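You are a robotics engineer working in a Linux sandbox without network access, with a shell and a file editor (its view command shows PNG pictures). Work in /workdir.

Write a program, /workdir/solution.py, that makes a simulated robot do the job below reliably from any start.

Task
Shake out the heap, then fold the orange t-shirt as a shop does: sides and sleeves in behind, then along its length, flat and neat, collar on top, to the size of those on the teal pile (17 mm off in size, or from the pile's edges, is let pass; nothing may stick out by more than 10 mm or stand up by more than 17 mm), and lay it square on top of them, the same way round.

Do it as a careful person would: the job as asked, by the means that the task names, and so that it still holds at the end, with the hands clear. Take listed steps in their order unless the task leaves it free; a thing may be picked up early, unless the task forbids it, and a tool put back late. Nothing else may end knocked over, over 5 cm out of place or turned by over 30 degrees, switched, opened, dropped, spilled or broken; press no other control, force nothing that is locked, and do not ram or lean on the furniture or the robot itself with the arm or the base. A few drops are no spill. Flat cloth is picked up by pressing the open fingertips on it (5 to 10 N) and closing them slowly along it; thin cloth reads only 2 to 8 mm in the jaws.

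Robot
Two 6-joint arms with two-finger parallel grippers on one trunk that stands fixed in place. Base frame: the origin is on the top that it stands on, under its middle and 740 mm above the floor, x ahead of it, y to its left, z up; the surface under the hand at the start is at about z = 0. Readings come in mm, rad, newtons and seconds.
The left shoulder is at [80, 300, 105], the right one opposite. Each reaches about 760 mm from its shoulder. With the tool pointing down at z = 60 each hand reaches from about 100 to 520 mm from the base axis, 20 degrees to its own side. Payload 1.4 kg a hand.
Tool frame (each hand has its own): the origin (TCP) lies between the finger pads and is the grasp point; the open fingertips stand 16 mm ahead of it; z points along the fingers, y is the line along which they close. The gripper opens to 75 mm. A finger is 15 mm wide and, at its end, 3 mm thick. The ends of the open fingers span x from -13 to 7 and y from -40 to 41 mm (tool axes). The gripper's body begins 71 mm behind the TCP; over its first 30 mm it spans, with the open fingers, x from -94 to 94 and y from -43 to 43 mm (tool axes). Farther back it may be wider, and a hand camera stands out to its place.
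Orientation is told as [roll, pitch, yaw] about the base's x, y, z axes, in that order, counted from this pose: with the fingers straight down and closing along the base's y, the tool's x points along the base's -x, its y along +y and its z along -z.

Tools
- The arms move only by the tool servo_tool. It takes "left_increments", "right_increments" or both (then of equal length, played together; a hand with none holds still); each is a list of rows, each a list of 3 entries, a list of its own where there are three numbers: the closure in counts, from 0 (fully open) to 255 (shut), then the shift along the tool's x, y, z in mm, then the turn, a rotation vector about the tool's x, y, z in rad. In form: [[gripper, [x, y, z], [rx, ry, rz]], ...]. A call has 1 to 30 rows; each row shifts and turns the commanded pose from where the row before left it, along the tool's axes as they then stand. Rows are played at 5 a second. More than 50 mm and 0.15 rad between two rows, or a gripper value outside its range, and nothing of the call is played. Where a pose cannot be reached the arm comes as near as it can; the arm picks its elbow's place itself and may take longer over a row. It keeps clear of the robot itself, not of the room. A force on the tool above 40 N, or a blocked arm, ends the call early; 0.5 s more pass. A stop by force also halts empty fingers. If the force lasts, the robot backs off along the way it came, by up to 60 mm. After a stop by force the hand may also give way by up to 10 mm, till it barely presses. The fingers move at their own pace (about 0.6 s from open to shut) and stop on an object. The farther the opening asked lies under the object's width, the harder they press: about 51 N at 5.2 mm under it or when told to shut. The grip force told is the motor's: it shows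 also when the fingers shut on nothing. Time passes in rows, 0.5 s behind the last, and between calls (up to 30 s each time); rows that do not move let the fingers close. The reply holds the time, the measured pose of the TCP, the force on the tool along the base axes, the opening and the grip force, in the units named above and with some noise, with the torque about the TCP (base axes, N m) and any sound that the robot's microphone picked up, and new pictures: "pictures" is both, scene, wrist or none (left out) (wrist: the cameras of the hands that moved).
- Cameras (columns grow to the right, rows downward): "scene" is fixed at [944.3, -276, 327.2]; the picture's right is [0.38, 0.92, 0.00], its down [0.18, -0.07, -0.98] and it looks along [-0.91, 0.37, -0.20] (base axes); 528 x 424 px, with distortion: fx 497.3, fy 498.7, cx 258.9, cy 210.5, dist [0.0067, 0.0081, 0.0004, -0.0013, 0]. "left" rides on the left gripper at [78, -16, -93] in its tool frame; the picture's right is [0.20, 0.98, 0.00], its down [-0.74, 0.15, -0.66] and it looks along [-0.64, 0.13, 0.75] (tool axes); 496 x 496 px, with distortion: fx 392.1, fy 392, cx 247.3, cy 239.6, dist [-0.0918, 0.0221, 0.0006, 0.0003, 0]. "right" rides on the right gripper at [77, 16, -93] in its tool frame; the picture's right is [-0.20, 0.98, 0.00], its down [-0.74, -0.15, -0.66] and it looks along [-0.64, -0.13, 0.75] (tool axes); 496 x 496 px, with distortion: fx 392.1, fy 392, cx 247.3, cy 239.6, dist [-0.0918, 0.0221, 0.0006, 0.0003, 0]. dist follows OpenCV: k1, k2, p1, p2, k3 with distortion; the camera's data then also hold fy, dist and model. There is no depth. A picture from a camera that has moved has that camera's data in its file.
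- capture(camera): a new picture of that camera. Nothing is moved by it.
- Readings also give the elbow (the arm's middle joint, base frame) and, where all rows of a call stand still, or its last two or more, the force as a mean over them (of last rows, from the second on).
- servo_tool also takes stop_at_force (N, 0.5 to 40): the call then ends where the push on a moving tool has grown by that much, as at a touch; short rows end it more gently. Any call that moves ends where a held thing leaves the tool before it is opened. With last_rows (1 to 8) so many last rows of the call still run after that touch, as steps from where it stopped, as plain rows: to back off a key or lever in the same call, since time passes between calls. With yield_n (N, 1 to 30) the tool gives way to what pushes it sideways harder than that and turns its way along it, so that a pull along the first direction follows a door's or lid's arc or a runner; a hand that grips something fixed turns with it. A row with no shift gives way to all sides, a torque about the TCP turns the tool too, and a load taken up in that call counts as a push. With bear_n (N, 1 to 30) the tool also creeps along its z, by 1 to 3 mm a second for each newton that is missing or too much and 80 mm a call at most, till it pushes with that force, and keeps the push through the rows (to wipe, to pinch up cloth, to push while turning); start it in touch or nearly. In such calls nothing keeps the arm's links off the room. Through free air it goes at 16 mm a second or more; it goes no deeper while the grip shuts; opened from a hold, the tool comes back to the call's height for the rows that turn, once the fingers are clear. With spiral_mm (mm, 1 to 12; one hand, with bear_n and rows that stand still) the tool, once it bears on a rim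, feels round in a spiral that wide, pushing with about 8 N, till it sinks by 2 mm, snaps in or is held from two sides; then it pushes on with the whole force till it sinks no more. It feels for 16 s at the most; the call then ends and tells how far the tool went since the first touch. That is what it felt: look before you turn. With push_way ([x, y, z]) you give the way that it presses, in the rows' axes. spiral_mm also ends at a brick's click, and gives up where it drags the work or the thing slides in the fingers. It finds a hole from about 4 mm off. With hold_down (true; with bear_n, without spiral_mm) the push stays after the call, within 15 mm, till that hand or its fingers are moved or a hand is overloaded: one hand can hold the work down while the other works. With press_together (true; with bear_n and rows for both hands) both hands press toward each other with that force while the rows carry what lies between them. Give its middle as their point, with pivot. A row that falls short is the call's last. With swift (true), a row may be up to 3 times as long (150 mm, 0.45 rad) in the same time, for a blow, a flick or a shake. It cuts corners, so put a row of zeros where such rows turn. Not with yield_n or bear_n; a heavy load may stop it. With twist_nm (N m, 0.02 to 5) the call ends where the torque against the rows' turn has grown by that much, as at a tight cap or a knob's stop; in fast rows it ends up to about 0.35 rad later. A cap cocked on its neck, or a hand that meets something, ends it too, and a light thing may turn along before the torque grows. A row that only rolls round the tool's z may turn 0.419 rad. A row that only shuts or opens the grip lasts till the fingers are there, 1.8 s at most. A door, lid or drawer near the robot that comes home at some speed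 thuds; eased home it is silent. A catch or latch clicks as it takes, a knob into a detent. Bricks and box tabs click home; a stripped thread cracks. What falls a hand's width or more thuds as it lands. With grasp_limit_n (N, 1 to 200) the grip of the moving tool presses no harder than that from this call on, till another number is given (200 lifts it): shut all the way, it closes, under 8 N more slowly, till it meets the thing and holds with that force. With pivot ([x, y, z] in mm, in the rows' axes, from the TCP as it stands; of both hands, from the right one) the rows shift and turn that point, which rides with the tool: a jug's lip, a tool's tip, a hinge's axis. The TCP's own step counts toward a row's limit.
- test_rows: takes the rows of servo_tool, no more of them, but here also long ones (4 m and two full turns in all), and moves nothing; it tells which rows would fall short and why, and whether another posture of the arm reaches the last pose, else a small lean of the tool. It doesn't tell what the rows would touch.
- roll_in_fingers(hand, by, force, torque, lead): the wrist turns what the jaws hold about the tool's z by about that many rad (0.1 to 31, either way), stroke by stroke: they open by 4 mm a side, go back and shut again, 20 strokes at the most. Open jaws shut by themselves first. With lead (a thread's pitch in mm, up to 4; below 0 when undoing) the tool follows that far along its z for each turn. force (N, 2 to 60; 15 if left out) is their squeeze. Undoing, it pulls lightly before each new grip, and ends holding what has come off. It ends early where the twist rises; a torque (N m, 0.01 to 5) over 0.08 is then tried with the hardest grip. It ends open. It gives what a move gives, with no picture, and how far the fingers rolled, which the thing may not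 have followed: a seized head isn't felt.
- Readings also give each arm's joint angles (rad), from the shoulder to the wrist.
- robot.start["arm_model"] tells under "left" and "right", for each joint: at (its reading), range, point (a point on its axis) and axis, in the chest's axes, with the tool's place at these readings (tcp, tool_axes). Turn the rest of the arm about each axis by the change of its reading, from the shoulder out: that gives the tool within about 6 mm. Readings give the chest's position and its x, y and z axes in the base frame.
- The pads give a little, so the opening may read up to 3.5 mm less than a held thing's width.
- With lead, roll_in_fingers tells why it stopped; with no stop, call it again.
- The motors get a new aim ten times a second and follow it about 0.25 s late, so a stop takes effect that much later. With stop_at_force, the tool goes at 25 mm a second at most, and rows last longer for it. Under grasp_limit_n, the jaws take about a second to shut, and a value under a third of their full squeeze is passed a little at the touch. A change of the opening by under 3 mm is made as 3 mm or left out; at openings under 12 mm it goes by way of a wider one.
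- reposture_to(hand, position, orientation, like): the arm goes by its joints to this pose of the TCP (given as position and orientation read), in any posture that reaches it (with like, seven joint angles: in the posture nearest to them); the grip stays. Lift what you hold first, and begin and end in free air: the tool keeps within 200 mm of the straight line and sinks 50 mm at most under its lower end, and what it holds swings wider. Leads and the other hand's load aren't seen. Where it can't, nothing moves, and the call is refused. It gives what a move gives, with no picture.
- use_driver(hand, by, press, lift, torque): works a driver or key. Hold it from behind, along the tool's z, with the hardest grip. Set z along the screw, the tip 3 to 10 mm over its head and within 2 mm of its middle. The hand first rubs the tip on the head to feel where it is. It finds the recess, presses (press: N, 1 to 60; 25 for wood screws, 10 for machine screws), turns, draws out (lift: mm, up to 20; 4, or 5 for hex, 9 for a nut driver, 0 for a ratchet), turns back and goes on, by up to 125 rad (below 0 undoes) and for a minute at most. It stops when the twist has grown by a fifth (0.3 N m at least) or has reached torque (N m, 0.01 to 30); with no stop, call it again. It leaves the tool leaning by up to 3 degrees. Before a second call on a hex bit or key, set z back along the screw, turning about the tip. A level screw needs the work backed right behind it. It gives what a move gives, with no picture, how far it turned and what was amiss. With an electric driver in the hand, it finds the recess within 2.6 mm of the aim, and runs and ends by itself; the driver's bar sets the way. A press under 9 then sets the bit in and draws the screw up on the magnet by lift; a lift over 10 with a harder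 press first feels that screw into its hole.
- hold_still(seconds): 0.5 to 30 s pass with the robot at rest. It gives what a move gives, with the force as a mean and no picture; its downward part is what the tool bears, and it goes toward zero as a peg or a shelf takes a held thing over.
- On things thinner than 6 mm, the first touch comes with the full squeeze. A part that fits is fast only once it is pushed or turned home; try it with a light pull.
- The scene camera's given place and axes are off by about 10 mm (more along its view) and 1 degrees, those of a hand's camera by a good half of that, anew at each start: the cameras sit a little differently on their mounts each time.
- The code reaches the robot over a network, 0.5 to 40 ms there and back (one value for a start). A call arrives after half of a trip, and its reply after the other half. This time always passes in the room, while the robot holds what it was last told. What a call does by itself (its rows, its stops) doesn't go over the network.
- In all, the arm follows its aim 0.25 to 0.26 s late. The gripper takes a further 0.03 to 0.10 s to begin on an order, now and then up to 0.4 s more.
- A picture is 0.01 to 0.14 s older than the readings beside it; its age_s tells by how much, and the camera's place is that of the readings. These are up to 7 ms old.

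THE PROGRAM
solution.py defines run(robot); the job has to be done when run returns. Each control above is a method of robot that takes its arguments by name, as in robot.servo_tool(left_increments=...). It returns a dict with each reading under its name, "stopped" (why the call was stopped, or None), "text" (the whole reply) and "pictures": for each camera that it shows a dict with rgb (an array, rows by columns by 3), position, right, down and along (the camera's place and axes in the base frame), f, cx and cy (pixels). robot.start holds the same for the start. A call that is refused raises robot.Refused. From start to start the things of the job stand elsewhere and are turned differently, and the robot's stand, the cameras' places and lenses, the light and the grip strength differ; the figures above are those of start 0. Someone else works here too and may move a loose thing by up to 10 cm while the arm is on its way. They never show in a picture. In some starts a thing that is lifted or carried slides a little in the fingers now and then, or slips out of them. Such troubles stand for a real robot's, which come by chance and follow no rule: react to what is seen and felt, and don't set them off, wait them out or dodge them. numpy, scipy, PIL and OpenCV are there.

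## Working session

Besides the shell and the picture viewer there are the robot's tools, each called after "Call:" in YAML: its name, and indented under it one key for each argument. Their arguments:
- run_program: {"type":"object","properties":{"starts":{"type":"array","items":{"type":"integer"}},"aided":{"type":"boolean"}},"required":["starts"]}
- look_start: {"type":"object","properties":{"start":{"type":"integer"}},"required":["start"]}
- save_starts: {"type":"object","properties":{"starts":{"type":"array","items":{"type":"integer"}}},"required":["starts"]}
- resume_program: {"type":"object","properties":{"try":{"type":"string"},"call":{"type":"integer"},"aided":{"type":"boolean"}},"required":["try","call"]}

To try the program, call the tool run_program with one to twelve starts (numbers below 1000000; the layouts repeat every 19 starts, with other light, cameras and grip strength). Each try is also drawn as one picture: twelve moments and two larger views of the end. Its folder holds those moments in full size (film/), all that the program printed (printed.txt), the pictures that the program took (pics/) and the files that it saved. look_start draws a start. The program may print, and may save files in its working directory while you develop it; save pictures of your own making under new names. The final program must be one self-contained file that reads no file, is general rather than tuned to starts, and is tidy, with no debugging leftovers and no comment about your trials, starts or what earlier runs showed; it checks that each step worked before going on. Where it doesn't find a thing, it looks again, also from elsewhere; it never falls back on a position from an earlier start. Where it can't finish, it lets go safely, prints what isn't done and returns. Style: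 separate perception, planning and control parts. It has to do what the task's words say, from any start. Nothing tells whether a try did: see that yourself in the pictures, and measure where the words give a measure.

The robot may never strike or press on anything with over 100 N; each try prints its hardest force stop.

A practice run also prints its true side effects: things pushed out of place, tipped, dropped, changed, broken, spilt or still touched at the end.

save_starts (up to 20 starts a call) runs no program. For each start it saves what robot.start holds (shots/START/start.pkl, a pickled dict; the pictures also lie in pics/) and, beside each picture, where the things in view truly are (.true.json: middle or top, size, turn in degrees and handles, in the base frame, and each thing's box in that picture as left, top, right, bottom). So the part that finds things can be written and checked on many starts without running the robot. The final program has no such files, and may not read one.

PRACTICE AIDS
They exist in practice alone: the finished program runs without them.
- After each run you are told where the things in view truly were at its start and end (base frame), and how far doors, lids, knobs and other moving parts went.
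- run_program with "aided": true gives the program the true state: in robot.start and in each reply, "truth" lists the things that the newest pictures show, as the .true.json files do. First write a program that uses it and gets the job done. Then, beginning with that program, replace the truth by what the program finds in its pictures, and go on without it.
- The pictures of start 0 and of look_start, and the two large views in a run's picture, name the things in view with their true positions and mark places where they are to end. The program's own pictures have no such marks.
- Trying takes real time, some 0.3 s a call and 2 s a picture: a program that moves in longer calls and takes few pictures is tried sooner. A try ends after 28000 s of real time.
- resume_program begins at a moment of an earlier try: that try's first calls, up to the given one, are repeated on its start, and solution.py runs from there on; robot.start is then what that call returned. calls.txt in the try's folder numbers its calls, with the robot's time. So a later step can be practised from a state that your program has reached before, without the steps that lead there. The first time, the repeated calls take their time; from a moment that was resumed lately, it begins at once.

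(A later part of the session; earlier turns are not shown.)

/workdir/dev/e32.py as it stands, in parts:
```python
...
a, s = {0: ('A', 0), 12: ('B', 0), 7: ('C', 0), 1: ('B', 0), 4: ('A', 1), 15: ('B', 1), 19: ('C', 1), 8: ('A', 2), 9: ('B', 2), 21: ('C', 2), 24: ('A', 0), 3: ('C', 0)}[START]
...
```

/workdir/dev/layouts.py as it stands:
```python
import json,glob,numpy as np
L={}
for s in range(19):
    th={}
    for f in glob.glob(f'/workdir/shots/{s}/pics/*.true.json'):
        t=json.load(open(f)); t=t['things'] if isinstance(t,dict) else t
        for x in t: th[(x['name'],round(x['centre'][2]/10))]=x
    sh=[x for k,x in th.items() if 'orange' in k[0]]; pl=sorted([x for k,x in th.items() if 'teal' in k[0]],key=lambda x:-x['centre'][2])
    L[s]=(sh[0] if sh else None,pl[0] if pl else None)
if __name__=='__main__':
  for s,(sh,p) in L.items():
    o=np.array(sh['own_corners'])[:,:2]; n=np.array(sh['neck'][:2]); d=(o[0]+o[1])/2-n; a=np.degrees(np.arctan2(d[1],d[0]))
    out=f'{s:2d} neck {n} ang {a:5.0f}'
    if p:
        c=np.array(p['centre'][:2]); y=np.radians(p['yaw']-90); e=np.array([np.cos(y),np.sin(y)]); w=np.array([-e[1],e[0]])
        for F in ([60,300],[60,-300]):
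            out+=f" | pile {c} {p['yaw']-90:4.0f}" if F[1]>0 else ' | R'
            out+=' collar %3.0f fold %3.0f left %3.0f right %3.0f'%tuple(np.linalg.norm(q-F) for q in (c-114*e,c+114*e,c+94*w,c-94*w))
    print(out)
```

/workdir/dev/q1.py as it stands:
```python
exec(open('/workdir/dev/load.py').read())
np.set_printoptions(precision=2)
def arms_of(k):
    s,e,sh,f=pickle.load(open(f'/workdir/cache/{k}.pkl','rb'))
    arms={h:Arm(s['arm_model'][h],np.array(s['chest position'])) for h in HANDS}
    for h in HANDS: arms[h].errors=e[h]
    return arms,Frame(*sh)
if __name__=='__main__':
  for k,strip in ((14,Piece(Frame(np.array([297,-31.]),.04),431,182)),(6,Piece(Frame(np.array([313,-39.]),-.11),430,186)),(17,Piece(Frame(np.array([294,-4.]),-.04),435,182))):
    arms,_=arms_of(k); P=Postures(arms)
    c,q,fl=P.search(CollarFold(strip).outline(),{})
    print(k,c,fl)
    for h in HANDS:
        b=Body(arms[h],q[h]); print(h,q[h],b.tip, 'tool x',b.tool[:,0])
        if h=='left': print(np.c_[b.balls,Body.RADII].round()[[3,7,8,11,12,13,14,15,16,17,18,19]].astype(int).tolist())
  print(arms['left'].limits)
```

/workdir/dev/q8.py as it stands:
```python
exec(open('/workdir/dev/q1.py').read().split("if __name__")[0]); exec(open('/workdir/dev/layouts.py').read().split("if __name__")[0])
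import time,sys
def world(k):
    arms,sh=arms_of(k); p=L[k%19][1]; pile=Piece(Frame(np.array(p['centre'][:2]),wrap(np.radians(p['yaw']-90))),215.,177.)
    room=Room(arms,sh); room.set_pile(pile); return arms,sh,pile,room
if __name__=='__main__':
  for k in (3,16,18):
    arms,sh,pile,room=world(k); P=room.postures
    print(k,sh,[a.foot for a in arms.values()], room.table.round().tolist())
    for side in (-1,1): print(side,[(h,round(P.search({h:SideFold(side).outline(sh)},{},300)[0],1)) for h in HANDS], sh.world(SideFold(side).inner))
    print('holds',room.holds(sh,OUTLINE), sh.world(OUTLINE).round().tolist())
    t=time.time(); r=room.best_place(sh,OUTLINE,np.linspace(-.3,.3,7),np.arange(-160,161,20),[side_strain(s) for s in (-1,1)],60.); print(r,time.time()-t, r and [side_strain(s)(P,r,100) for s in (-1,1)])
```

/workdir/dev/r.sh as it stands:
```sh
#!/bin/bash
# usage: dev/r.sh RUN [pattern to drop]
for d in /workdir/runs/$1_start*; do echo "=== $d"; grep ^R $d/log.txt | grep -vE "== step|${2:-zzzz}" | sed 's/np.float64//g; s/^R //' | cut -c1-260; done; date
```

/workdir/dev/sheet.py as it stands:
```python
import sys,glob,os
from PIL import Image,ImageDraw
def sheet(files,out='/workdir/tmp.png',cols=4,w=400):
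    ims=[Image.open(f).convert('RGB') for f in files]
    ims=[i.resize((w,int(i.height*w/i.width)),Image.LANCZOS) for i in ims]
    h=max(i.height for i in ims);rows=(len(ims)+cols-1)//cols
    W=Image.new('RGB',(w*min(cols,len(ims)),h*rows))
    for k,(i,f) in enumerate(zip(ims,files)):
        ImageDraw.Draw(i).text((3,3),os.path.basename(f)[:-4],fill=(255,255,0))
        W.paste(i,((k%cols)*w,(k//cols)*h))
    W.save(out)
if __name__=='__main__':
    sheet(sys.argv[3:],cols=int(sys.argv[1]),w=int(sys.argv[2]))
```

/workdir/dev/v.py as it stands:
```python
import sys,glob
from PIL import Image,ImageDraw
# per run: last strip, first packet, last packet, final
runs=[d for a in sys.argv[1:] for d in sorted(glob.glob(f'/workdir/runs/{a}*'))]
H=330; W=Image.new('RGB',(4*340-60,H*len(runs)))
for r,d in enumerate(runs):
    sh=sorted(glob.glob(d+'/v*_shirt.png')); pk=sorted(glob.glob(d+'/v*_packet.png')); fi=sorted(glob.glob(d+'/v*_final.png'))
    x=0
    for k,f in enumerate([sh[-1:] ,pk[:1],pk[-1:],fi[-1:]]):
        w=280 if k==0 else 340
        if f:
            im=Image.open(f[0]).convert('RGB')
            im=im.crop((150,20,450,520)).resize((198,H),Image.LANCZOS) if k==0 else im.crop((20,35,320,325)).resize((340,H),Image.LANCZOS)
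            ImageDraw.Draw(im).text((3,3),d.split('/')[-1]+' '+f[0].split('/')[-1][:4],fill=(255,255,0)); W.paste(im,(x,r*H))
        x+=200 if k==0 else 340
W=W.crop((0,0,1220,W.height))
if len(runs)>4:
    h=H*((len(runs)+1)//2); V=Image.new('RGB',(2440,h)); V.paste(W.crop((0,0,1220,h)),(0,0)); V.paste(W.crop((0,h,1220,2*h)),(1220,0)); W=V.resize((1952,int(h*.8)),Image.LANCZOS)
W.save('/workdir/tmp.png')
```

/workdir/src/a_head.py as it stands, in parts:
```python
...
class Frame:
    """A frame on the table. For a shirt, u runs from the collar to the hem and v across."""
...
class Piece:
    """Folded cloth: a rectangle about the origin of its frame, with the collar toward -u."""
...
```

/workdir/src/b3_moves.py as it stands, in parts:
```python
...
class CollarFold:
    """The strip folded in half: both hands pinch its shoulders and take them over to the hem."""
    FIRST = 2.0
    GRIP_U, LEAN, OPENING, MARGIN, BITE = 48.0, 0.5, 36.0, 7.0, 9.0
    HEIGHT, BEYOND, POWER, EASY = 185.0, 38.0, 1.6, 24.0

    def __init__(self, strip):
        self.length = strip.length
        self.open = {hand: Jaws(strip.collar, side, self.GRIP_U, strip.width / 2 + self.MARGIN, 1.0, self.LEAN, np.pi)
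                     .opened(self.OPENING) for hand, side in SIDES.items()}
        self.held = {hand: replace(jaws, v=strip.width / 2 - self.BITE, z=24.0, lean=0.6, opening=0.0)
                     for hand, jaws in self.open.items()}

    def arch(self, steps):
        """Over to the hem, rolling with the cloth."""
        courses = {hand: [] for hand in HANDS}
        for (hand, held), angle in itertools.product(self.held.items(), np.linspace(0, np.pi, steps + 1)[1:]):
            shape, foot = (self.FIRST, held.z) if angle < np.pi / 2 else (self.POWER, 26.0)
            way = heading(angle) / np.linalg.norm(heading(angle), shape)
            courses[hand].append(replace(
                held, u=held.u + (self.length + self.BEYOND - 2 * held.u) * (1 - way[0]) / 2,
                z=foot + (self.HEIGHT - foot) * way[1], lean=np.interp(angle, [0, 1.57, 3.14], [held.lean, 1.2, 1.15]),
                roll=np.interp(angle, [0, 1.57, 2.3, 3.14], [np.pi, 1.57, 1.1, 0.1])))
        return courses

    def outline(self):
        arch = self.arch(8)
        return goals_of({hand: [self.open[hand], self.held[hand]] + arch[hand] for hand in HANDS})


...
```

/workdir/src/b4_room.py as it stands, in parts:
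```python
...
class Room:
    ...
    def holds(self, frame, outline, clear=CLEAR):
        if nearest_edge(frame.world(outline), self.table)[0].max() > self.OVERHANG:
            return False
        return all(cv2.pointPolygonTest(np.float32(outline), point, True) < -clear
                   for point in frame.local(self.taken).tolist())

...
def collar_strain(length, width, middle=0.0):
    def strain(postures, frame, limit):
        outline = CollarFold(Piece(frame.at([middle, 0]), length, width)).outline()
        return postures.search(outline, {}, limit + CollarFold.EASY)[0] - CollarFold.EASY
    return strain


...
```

```bash
cd /workdir && python3 dev/v.py 040; dev/r.sh 040 | grep -E "===|variant|own|strip|scoop|nip|FINAL|^packet|FAIL|TEAL" | awk '/===/{print; n=0;m=0} /variant|FAIL|TEAL/{print} /^strip/{print} /^packet/{if(m++==0)print} /packet own/{if(n++==0)print} /scoop|FINAL/{print} /final own/{print}' | sed 's/0000000000[0-9]*//g; s/ends.*//' | cut -c1-200
```

```text
=== /workdir/runs/040_start0
variant (185.0, 2.0, 1.0) (1.5, 16.0)
strip (295,10,-0.22) 438x172
packet 86 (428,-20,2.92) 222x189
  packet own [[-70, -70, 6], [-67, 69, 5], [9, -24, 7], [63, -104, 7]] neck [-104.   -5.] top 39.0 open 0.28
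  scoop 133 True [7.8, 7.7] {'left': (0.8), 'right': (1.1102230246251565e-16)}
FINAL box u -114.5 103.0 v -96.0 103.5 rect [-5.  3.] [200. 217.] 0.8 sides [(-91, 96), (-93, 97), (-91, 100), (-93, 102), (-96, 103), (-82, 97)] 
  final own [[-65, -70, 46], [-57, 66, 43], [4, -24, 49], [65, -90, 44]] neck [-98.  -3.] top 79.0 open 0.27
=== /workdir/runs/040_start1
variant (120.0, 2.0, 2.0) (1.5, 16.0)
strip (325,-31,0.00) 436x172
packet 105 (465,-34,3.20) 221x184
  packet own [[-75, -70, 6], [-74, 68, 6], [-19, -48, 22], [34, 1, 5]] neck [-104.   -3.] top 37.0 open 0.27
  scoop 151 True [5.1, 7.1] {'left': (0.8), 'right': (1.1102230246251565e-16)}
  scoop 172 True [5.8, 8.2] {'left': (0.8), 'right': (1.1102230246251565e-16)}
FINAL box u -117.5 107.5 v -99.0 90.0 rect [-5. -4.] [189. 225.] 0.0 sides [(-93, 90), (-99, 90), (-97, 90), (-99, 90), (-94, 87), (-93, 82)] 
  final own [[-70, -73, 48], [-64, 65, 47], [-22, -55, 60], [30, -6, 46]] neck [-104.   -7.] top 70.0 open 0.27
=== /workdir/runs/040_start12
variant (120.0, 2.0, 2.0) (1.5, 16.0)
strip (299,-7,-0.17) 434x180
packet 88 (434,-31,3.05) 223x189
  packet own [[-71, -63, 6], [-74, 62, 6], [-25, -45, 27], [28, 1, 5]] neck [-101.    6.] top 36.0 open 0.28
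  scoop 135 True [7.1, 8.3] {'left': (0.8), 'right': (1.1102230246251565e-16)}
FINAL box u -114.5 110.5 v -90.0 109.5 rect [-4. 11.] [193. 224.] -3.0 sides [(-73, 106), (-81, 108), (-84, 106), (-85, 106), (-85, 102), (-90, 93)] 
  final own [[-54, -55, 47], [-73, 65, 47], [-29, -34, 66], [28, 8, 47]] neck [-103.   13.] top 72.0 open 0.27
=== /workdir/runs/040_start15
variant (120.0, 2.0, 2.0) (0.5, 16.0)
strip (292,-45,0.06) 436x172
packet 80 (432,-37,3.23) 220x180
  packet own [[-72, -69, 6], [-60, 71, 5], [-25, -46, 26], [48, -11, 7]] neck [-100.   -1.] top 39.0 open 0.26
  scoop 127 True [6.2, 7.4] {'left': (0.2), 'right': (0.4)}
FINAL box u -116.0 109.0 v -96.0 100.5 rect [-4.  0.] [192. 221.] -3.2 sides [(-82, 100), (-88, 99), (-93, 96), (-96, 93), (-96, 88), (-93, 84)] 
  final own [[-68, -58, 47], [-49, 75, 48], [-38, -43, 64], [41, -18, 48]] neck [-103.    2.] top 74.0 open 0.27
=== /workdir/runs/040_start19
variant (85.0, 2.5, 2.5) (0.5, 16.0)
strip (296,9,-0.22) 438x178
packet 80 (435,-24,2.96) 223x178
  packet own [[-72, -77, 6], [-70, 67, 5], [-26, -54, 21], [14, 17, 5]] neck [-101.    4.] top 35.0 open 0.27
  scoop 125 True [6.0, 8.3] {'left': (0.8), 'right': (1.1102230246251565e-16)}
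FINAL box u -111.5 110.5 v -96.0 99.0 rect [1. 5.] [195. 221.] 2.7 sides [(-94, 99), (-94, 97), (-91, 96), (-90, 97), (-85, 94), (-85, 91)] 
  final own [[-68, -75, 46], [-64, 62, 47], [-26, -51, 62], [13, 18, 48]] neck [-99.  -0.] top 71.0 open 0.27
=== /workdir/runs/040_start21
variant (85.0, 2.5, 2.5) (2.5, 4.0)
strip (291,-24,0.01) 434x172
packet 85 (431,-23,3.17) 218x178
  packet own [[-80, -60, 6], [-68, 70, 9], [-23, -50, 21], [29, 9, 5]] neck [-102.    5.] top 40.0 open 0.26
  scoop 130 True [4.6, 6.9] {'left': (0.8), 'right': (1.1102230246251565e-16)}
  scoop 152 True [6.4, 8.2] {'left': (0.8), 'right': (1.1102230246251565e-16)}
FINAL box u -113.0 107.5 v -99.0 90.0 rect [-3. -5.] [189. 220.] 0.0 sides [(-94, 87), (-97, 88), (-99, 88), (-97, 88), (-90, 85), (-87, 84)] 
  final own [[-66, -74, 47], [-67, 64, 48], [-21, -55, 61], [25, 2, 46]] neck [-99.  -8.] top 72.0 open 0.26
=== /workdir/runs/040_start24
variant (185.0, 2.0, 1.0) (1.5, 16.0)
strip (284,10,0.02) 438x174
packet 82 (422,12,3.19) 218x186
  packet own [[-82, -65, 6], [-70, 75, 8], [0, -7, 5], [1, -73, 10]] neck [-102.    1.] top 39.0 open 0.27
  scoop 126 True [8.2, 7.3] {'left': (0.4), 'right': (1.1102230246251565e-16)}
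FINAL box u -114.5 109.0 v -96.0 96.0 rect [-3.  0.] [192. 224.] 0.0 sides [(-88, 90), (-93, 93), (-94, 94), (-96, 96), (-94, 96), (-91, 87)] 
  final own [[-78, -69, 47], [-64, 75, 49], [-6, -11, 47], [4, -77, 56]] neck [-101.   -7.] top 74.0 open 0.27
=== /workdir/runs/040_start3
variant (85.0, 2.5, 2.5) (1.5, 16.0)
strip (410,-349,0.74) 432x160
strip (353,-284,0.14) 434x162
=== /workdir/runs/040_start4
variant (185.0, 2.0, 1.0) (0.5, 16.0)
strip (298,-34,-0.00) 436x172
packet 83 (437,-36,3.13) 215x177
  packet own [[-78, -66, 6], [-74, 69, 6], [-7, 40, 20], [14, -47, 12]] neck [-97.  -3.] top 41.0 open 0.25
  scoop 124 True [6.4, 6.7] {'left': (0.8), 'right': (-0.39999999999999997)}
FINAL box u -105.5 115.0 v -94.5 102.0 rect [-1.  1.] [191. 219.] -5.7 sides [(-84, 102), (-87, 100), (-91, 99), (-90, 97), (-93, 88), (-93, 76)] 
  final own [[-71, -61, 47], [-71, 77, 48], [-8, 42, 52], [14, -45, 54]] neck [-95.   3.] top 77.0 open 0.26
=== /workdir/runs/040_start7
variant (85.0, 2.5, 2.5) (1.5, 16.0)
strip (281,23,-0.14) 438x172
packet 92 (420,0,3.05) 220x184
  packet own [[-74, -69, 6], [-76, 65, 5], [-26, -50, 26], [28, 12, 5]] neck [-98.   0.] top 38.0 open 0.26
  scoop 136 True [7.4, 8.2] {'left': (0.8), 'right': (1.1102230246251565e-16)}
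FINAL box u -110.0 101.5 v -97.5 94.5 rect [-7. -4.] [190. 212.] -3.1 sides [(-88, 93), (-93, 93), (-97, 91), (-96, 90), (-94, 84), (-93, 81)] 
  final own [[-48, -64, 47], [-68, 59, 43], [-28, -55, 68], [25, 9, 50]] neck [-92.  -5.] top 77.0 open 0.25
=== /workdir/runs/040_start8
variant (185.0, 2.0, 1.0) (2.5, 4.0)
strip (306,-6,-0.19) 436x172
packet 85 (446,-33,2.97) 219x180
  packet own [[-77, -68, 6], [-73, 68, 5], [31, -18, 5], [34, -104, 8]] neck [-100.   -5.] top 39.0 open 0.27
  scoop 127 True [6.7, 7.6] {'left': (0.8), 'right': (1.1102230246251565e-16)}
FINAL box u -113.0 109.0 v -97.5 97.5 rect [ 0. -1.] [197. 219.] 4.4 sides [(-96, 88), (-94, 91), (-93, 94), (-93, 97), (-94, 93), (-90, 88)] 
  final own [[-52, -61, 45], [-82, 57, 47], [21, -26, 47], [29, -99, 42]] neck [-95. -13.] top 74.0 open 0.26
=== /workdir/runs/040_start9
variant (120.0, 2.0, 2.0) (2.5, 4.0)
strip (284,-5,-0.12) 437x170
packet 103 (421,-20,3.05) 223x178
  packet own [[-71, -67, 6], [-72, 66, 6], [-29, -55, 26], [30, 20, 5]] neck [-104.    0.] top 36.0 open 0.27
  scoop 150 True [6.4, 7.2] {'left': (0.2), 'right': (0.4)}
FINAL box u -116.0 112.0 v -94.5 97.5 rect [-1.  2.] [191. 228.] -0.8 sides [(-84, 93), (-93, 97), (-91, 96), (-93, 93), (-93, 90), (-94, 82)] 
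  final own [[-58, -67, 47], [-69, 58, 47], [-30, -57, 64], [29, 12, 46]] neck [-105.   -0.] top 72.0 open 0.28
```

View /workdir/tmp.png

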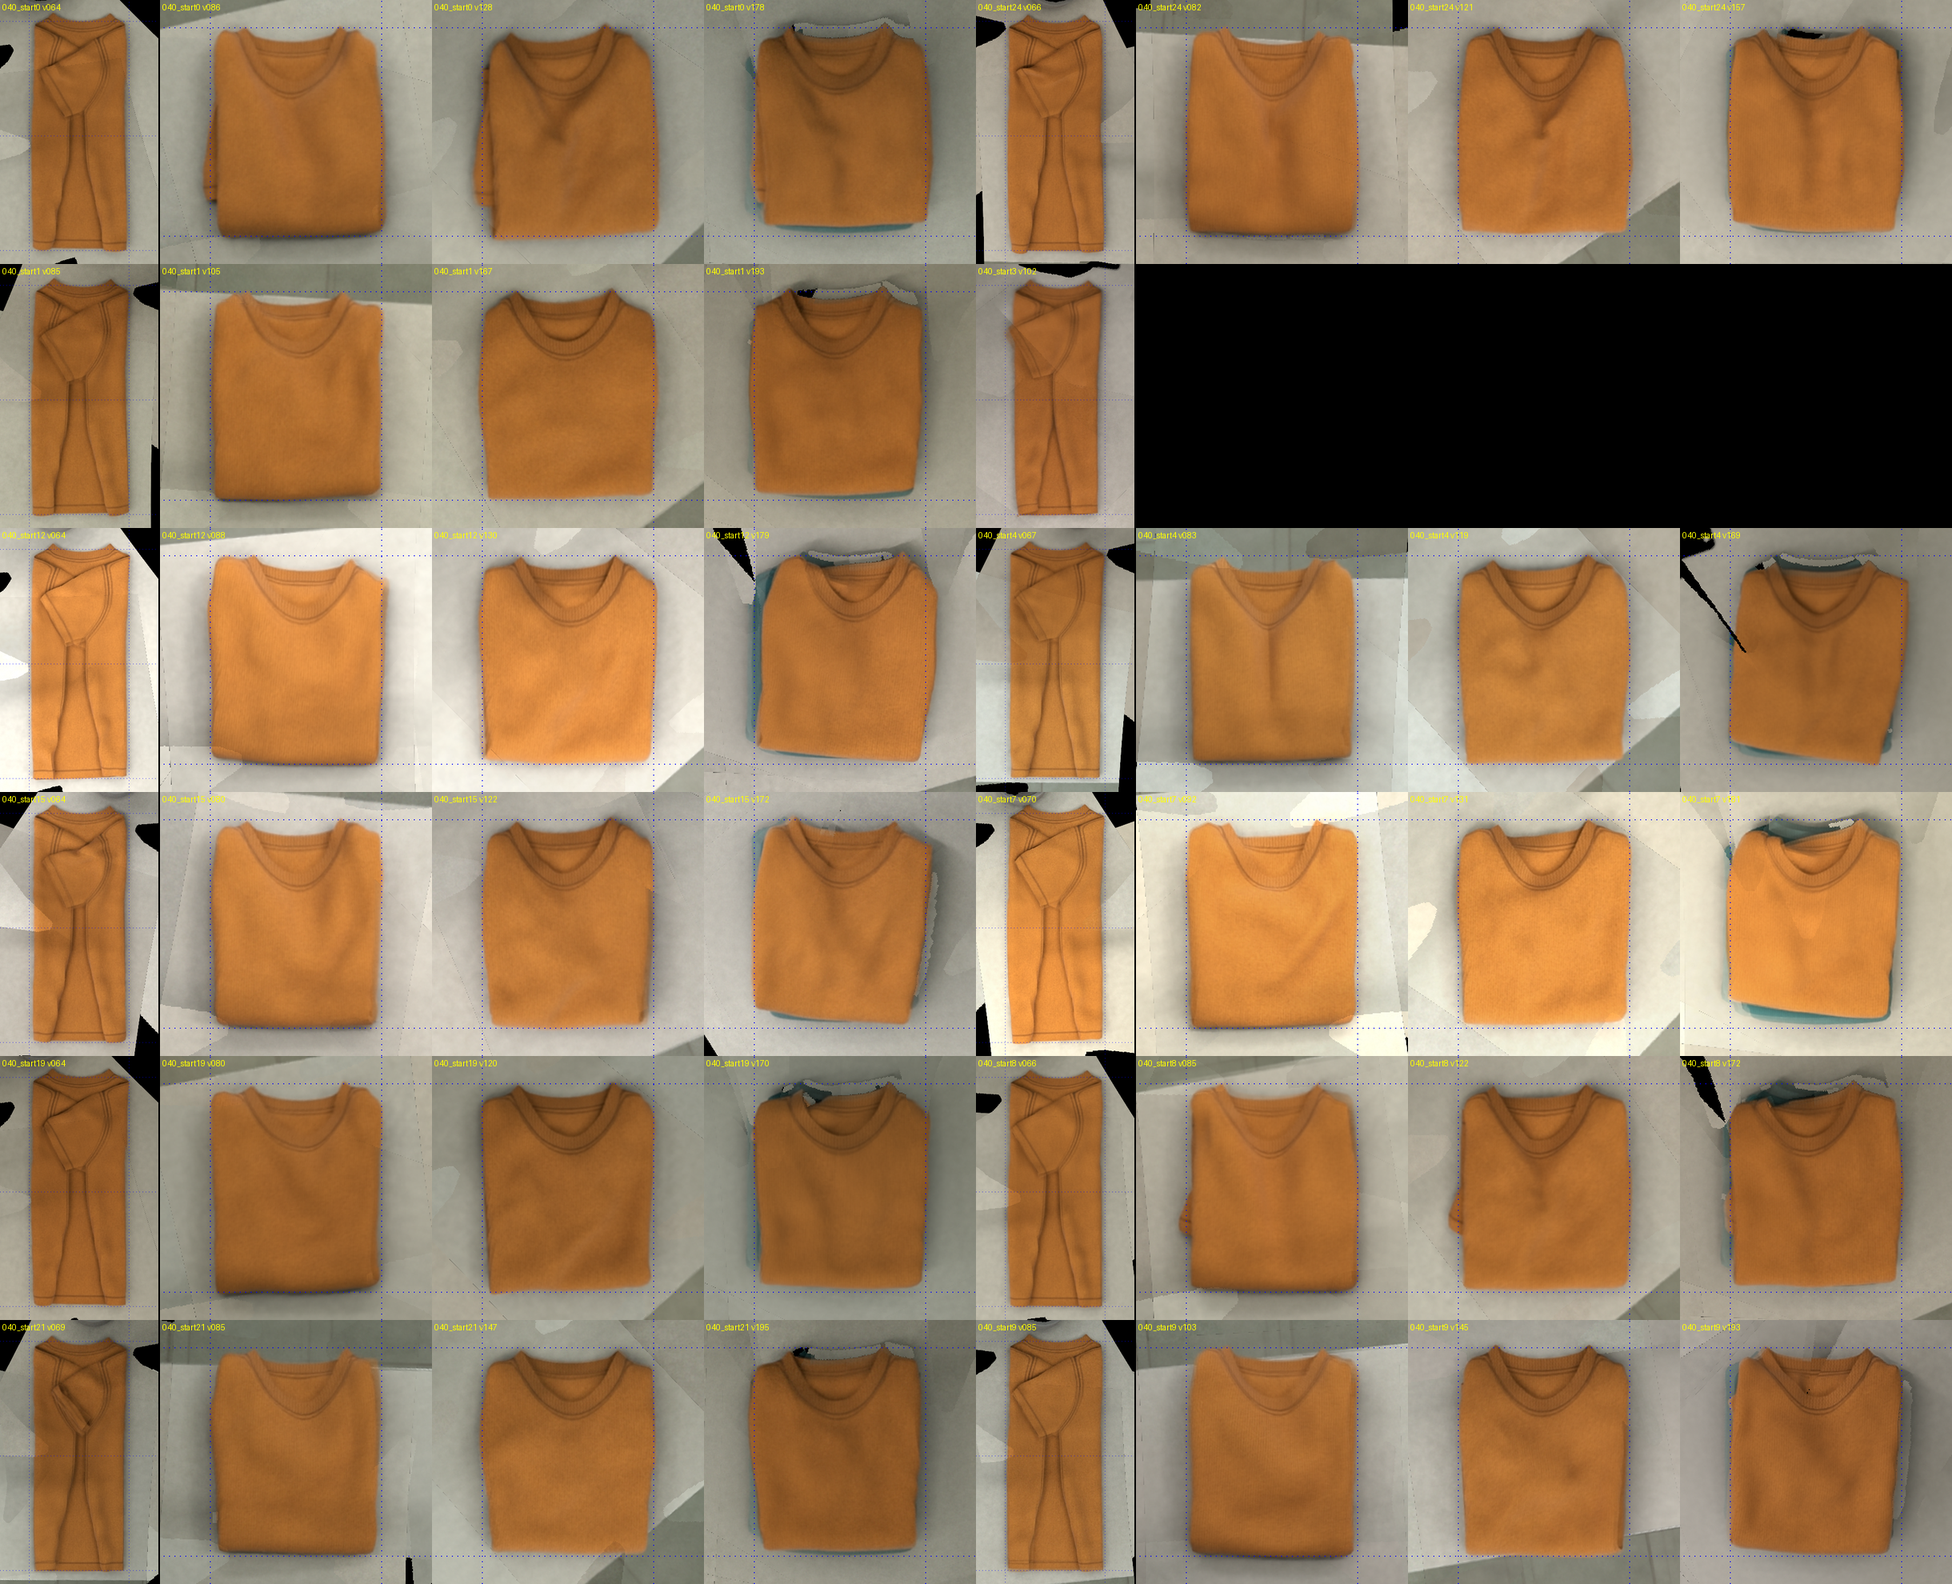

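```bash
cd /workdir && python3 dev/sheet.py 4 480 runs/040_start{0,9,24}/v_pile.png runs/040_start24/v157_final.png $(ls runs/040_start24/pics/*left.png | sed -n '4,7p'); python3 - <<'E'
import json,glob
f=sorted(glob.glob('/workdir/shots/*/pics/*scene.true.json')+glob.glob('/workdir/shots/*/*scene.true.json'))[0]; print(f); print(open(f).read()[:1500])
E
grep "^R" runs/040_start3/log.txt | cut -c1-220
```

```text
/workdir/shots/0/pics/000_scene.true.json
{"time_s": 0.0, "things": [{"name": "orange t-shirt", "centre": [287.0, 12.0, 2.0], "corners": [[547.0, 129.0, 2.0], [225.0, 282.0, 3.0], [124.0, -212.0, 3.0], [481.0, -197.0, 2.0]], "top_z": 8.0, "own_corners": [[547.0, 129.0, 2.0], [481.0, -197.0, 2.0], [124.0, -212.0, 3.0], [225.0, 282.0, 3.0]], "lies_open": 1.0, "neck": [88.0, 53.0, 2.0], "box": [103, 289, 462, 429]}, {"name": "folded teal t-shirt", "centre": [335.0, 462.0, 31.0], "size": [189.0, 229.0, 21.0], "yaw": 76.0, "tilt": 0, "foot_top_z": [21.0, 42.0], "box": [445, 275, 529, 325]}, {"name": "folded teal t-shirt", "centre": [326.0, 462.0, 10.0], "size": [189.0, 229.0, 21.0], "yaw": 74.0, "tilt": 0, "foot_top_z": [-2.0, 22.0], "box": [441, 286, 529, 335]}]}
R variant (85.0, 2.5, 2.5) (1.5, 16.0)
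R == step 0 finding the shirt and the pile at call 0 t 0 real 0
R pile 9 (252,54,0.76) 214x176 [([1.0, 4.0], -1.3), ([-9.0, 4.0], -3.3)]
R == step 1 laying the shirt out within reach at call 9 t 10 real 13
R shirt 22 (257,-502,0.79) [] 
R   shirt own [[434, 167, 2], [434, -166, 2], [87, -252, 3], [87, 254, 3]] neck [-1.  1.] top 10.0 open 1.0
R slide 22 (410,-348,0.79) -> (430,-348,0.79) {'left': ([177.0, 126.0], 0.0), 'right': ([-142.0, -126.0], 0.0)}
R   plan ['slide', 'slide_to'] 11 []
R shirt 41 (267,-501,0.79) [] 
R   shirt own [[433, 166, 2], [432, -166, 2], [87, -252, 3], [86, 253, 3]] neck [-2.  0.] top 9.0 open 1.0
R == step 2 folding in a side and its sleeve at call 41 t 78 real 129
R   plan ['fold_side', 'run'] 8 ['right']
R   sleeve [-3. 13.] 0.0 0.86
R   pinch 48 [75.0, 4.1]
R == step 3 folding in a side and its sleeve at call 60 t 128 real 401
R   plan ['fold_side', 'run'] 13 []
R   sleeve [-1. -1.] 0.0 0.92
R   pinch 66 [75.0, 2.9]
R == step 4 folding the shirt along its length at call 78 t 175 real 635
R shirt 87 (259,-488,0.72) [-1, 1] [(-78, 82), (-78, 82), (-76, 82), (-74, 80), (-72, 82), (-68, 84), (-62, 86)]
R   shirt own [[406, 70, 5], [408, -52, 7], [63, 41, 12], [76, -79, 17]] neck [-1.  2.] top 24.0 open 0.46
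R strip (410,-349,0.74) 432x160
R slide 87 (410,-349,0.74) -> (335,-274,0.14) {'right': ([-132.0, 40.0], 0.0)}
R   plan ['slide', 'slide_to'] 2 []
R shirt 102 (141,-317,0.15) [-1, 1] [(-74, 86), (-76, 84), (-74, 82), (-74, 78), (-75, 78), (-74, 77), (-70, 78)]
R   shirt own [[418, 63, 5], [415, -59, 7], [72, 46, 11], [79, -75, 18]] neck [ 5. 10.] top 24.0 open 0.47
R strip (353,-284,0.14) 434x162
R TROUBLE Trouble('the arms cannot reach') 
```

View /workdir/tmp.png

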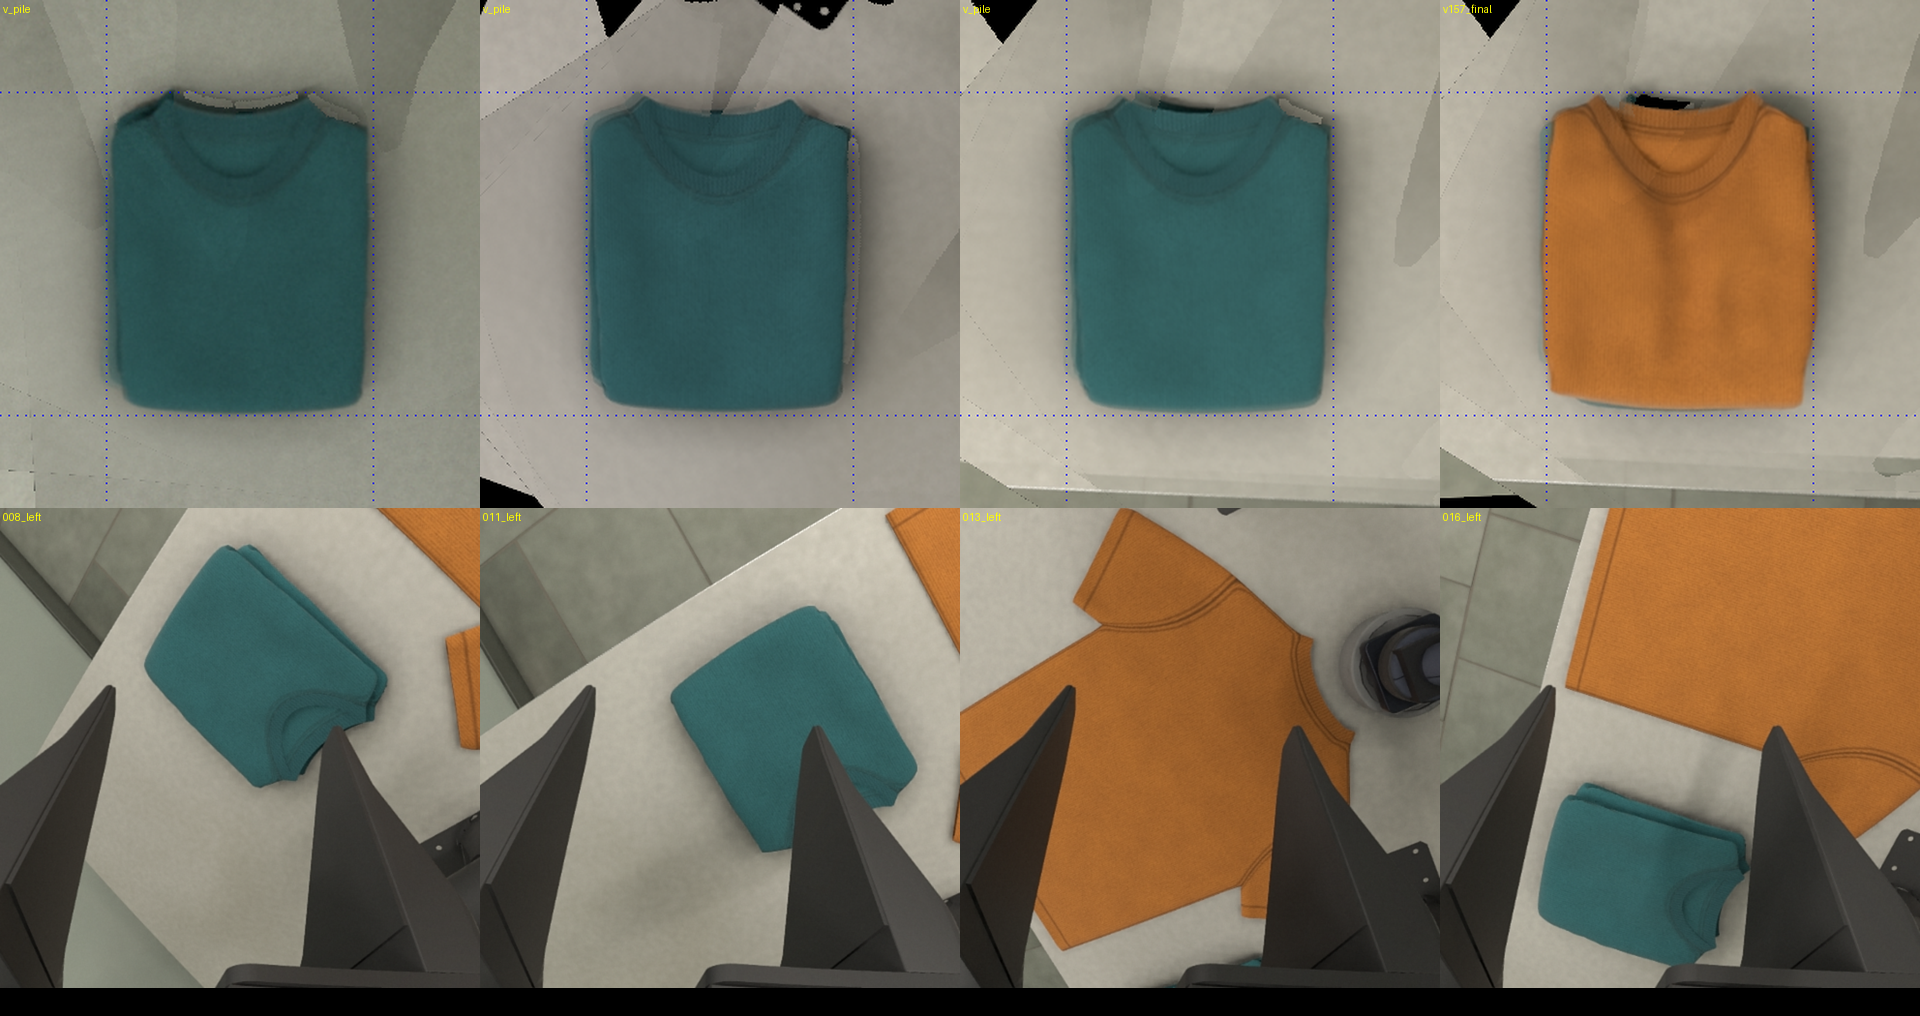

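```bash
cd /workdir && sed -i 's/185.0, 38.0, 1.6, 24.0/105.0, 40.0, 2.2, 24.0/; /^    FIRST = 2.0/d; s/shape, foot = (self.FIRST, held.z) if angle < np.pi \/ 2 else (self.POWER, 26.0)/foot = held.z if angle < np.pi \/ 2 else 26.0/; s/np.linalg.norm(heading(angle), shape)/np.linalg.norm(heading(angle), self.POWER)/' src/b3_moves.py && cat > dev/q9.py <<'E'
exec(open('/workdir/dev/q8.py').read().split("if __name__=='__main__':\n  for k in (3")[0])
from multiprocessing import Pool
k=int(sys.argv[1]); arms,sh,pile,room=world(k); P=room.postures
st=collar_strain(434.,166.); strip=Piece(None,434.,166.)
def f(a):
    fr=Frame(np.array(a[:2],float),a[2])
    if not room.holds(fr,strip.outline): return '  . '
    s=st(P,fr,80.); return '%4d'%s if s<80 else '  # '
xs=range(260,421,20); ys=range(-320,-139,20)
with Pool(2) as p:
  for ang in (-.3,-.1,.1,.3,.5):
    print('angle',ang,'x',list(xs))
    for y in ys: print(y,''.join(p.map(f,[(x,y,ang) for x in xs])))
E
time python3 dev/q9.py 3; grep -n "take_sleeve\|look_from" runs/040_start3/log.txt | sed -n 1,200p | grep -B1 -A1 "\[4[2-5]\]" | cut -c1-200; ls runs/040_start3/pics | grep png | tr '\n' ' '
```

```text
angle -0.3 x [260, 280, 300, 320, 340, 360, 380, 400, 420]
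-320   .   .   .   .   #   #   #   #   # 
-300   .   .   .   .   #   #   #   #   # 
-280   .   .   .   .   #   #   #   #   # 
-260   .   .   .   #   #   #   62  69  # 
-240   .   .   .   .   #   #   57  .   78
-220   .   .   .   .   .   .   .   .   . 
-200   .   .   .   .   .   .   .   .   . 
-180   .   .   .   .   .   .   .   .   . 
-160   .   .   .   .   .   .   .   .   . 
-140   .   .   .   .   .   .   .   .   . 
angle -0.1 x [260, 280, 300, 320, 340, 360, 380, 400, 420]
-320   .   .   .   .   #   51  59  #   # 
-300   .   .   .   .   #   60  55  67  # 
-280   .   .   .   .   #   #   53  64  # 
-260   .   .   .   .   #   #   56  #   . 
-240   .   .   .   .   #   #   68  .   . 
-220   .   .   .   .   #   #   75  .   . 
-200   .   .   .   .   #   #   .   .   . 
-180   .   .   .   .   .   .   .   .   . 
-160   .   .   .   .   .   .   .   .   . 
-140   .   .   .   .   .   .   .   .   . 
angle 0.1 x [260, 280, 300, 320, 340, 360, 380, 400, 420]
-320   .   .   .   .   #   51  #   61  # 
-300   .   .   .   .   43  46  52  #   # 
-280   .   .   .   .   #   47  52  #   . 
-260   .   .   .   .   #   47  52  .   . 
-240   .   .   .   .   #   48  #   .   . 
-220   .   .   .   .   #   51  .   .   . 
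-200   .   .   .   .   #   .   .   .   . 
-180   .   .   .   .   .   .   .   .   . 
-160   .   .   .   .   .   .   .   .   . 
-140   .   .   .   .   .   .   .   .   . 
angle 0.3 x [260, 280, 300, 320, 340, 360, 380, 400, 420]
-320   .   .   .   .   #   59  #   59  68
-300   .   .   .   .   #   59  54  59  64
-280   .   .   .   .   #   48  54  #   . 
-260   .   .   .   .   58  79  #   .   . 
-240   .   .   .   #   #   57  .   .   . 
-220   .   .   .   .   44  48  .   .   . 
-200   .   .   .   .   45  .   .   .   . 
-180   .   .   .   .   .   .   .   .   . 
-160   .   .   .   .   .   .   .   .   . 
-140   .   .   .   .   .   .   .   .   . 
angle 0.5 x [260, 280, 300, 320, 340, 360, 380, 400, 420]
-320   .   .   .   #   #   #   62  58  # 
-300   .   .   .   #   #   #   71  58  # 
-280   .   .   .   .   #   67  #   #   . 
-260   .   .   .   .   #   #   54  .   . 
-240   .   .   .   .   #   47  55  .   . 
-220   .   .   .   #   58  53  .   .   . 
-200   .   .   .   #   48  .   .   .   . 
-180   .   .   .   .   .   .   .   .   . 
-160   .   .   .   .   .   .   .   .   . 
-140   .   .   .   .   .   .   .   .   . 
57:  [41] look_from<look_at<fill_in    t=78.3 real=128 l aim[ 198.3 -146.6  296.4] off[-0.1  2.8  2.1] z[-33 -60 -73] F[-0.5 -0.3 -0.1] e=0.85 w=75.0 
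63:  [43] travel<look_from<take_sleeve_over t=84.0 real=134 r aim[ 500.9 -584.3   56.7] off[-3.2  1.6 -4. ] z[ -7 -49 -87] F[ 4.9 -0.8  0.6] e=0.65 w=75.0 
64:  [44] look_from<take_sleeve_over<fold_side t=84.7 real=136 r aim[ 500.9 -584.3   56.7] off[-0.3  0.4 -4.2] z[ -6 -49 -87] F[ 2.8 -1.1  1. ] e=0.65 w=75.0 
67:  [46] move<pinch<take_sleeve_over  t=86.8 real=141 r aim[ 497.2 -579.8    2. ] off[-1.   1.5  5.6] z[ -3 -27 -96] F[-3.7  0.8 -0.5] e=0.68 w=29.2 
000_left.png 000_right.png 000_scene.png 003_right.png 006_right.png 008_right.png 010_right.png 013_right.png 015_right.png 017_right.png 020_right.png 022_right.png 026_left.png 037_right.png 040_right.png 042_right.png 045_right.png 047_right.png 051_left.png 056_right.png 067_right.png 070_right.png 080_right.png 092_right.png 094_right.png 103_right.png 105_right.png 108_right.png 111_right.png 119_right.png 123_left.png 125_left.png 128_right.png 
real	0m14.046s
user	0m22.375s
sys	0m0.105s
```

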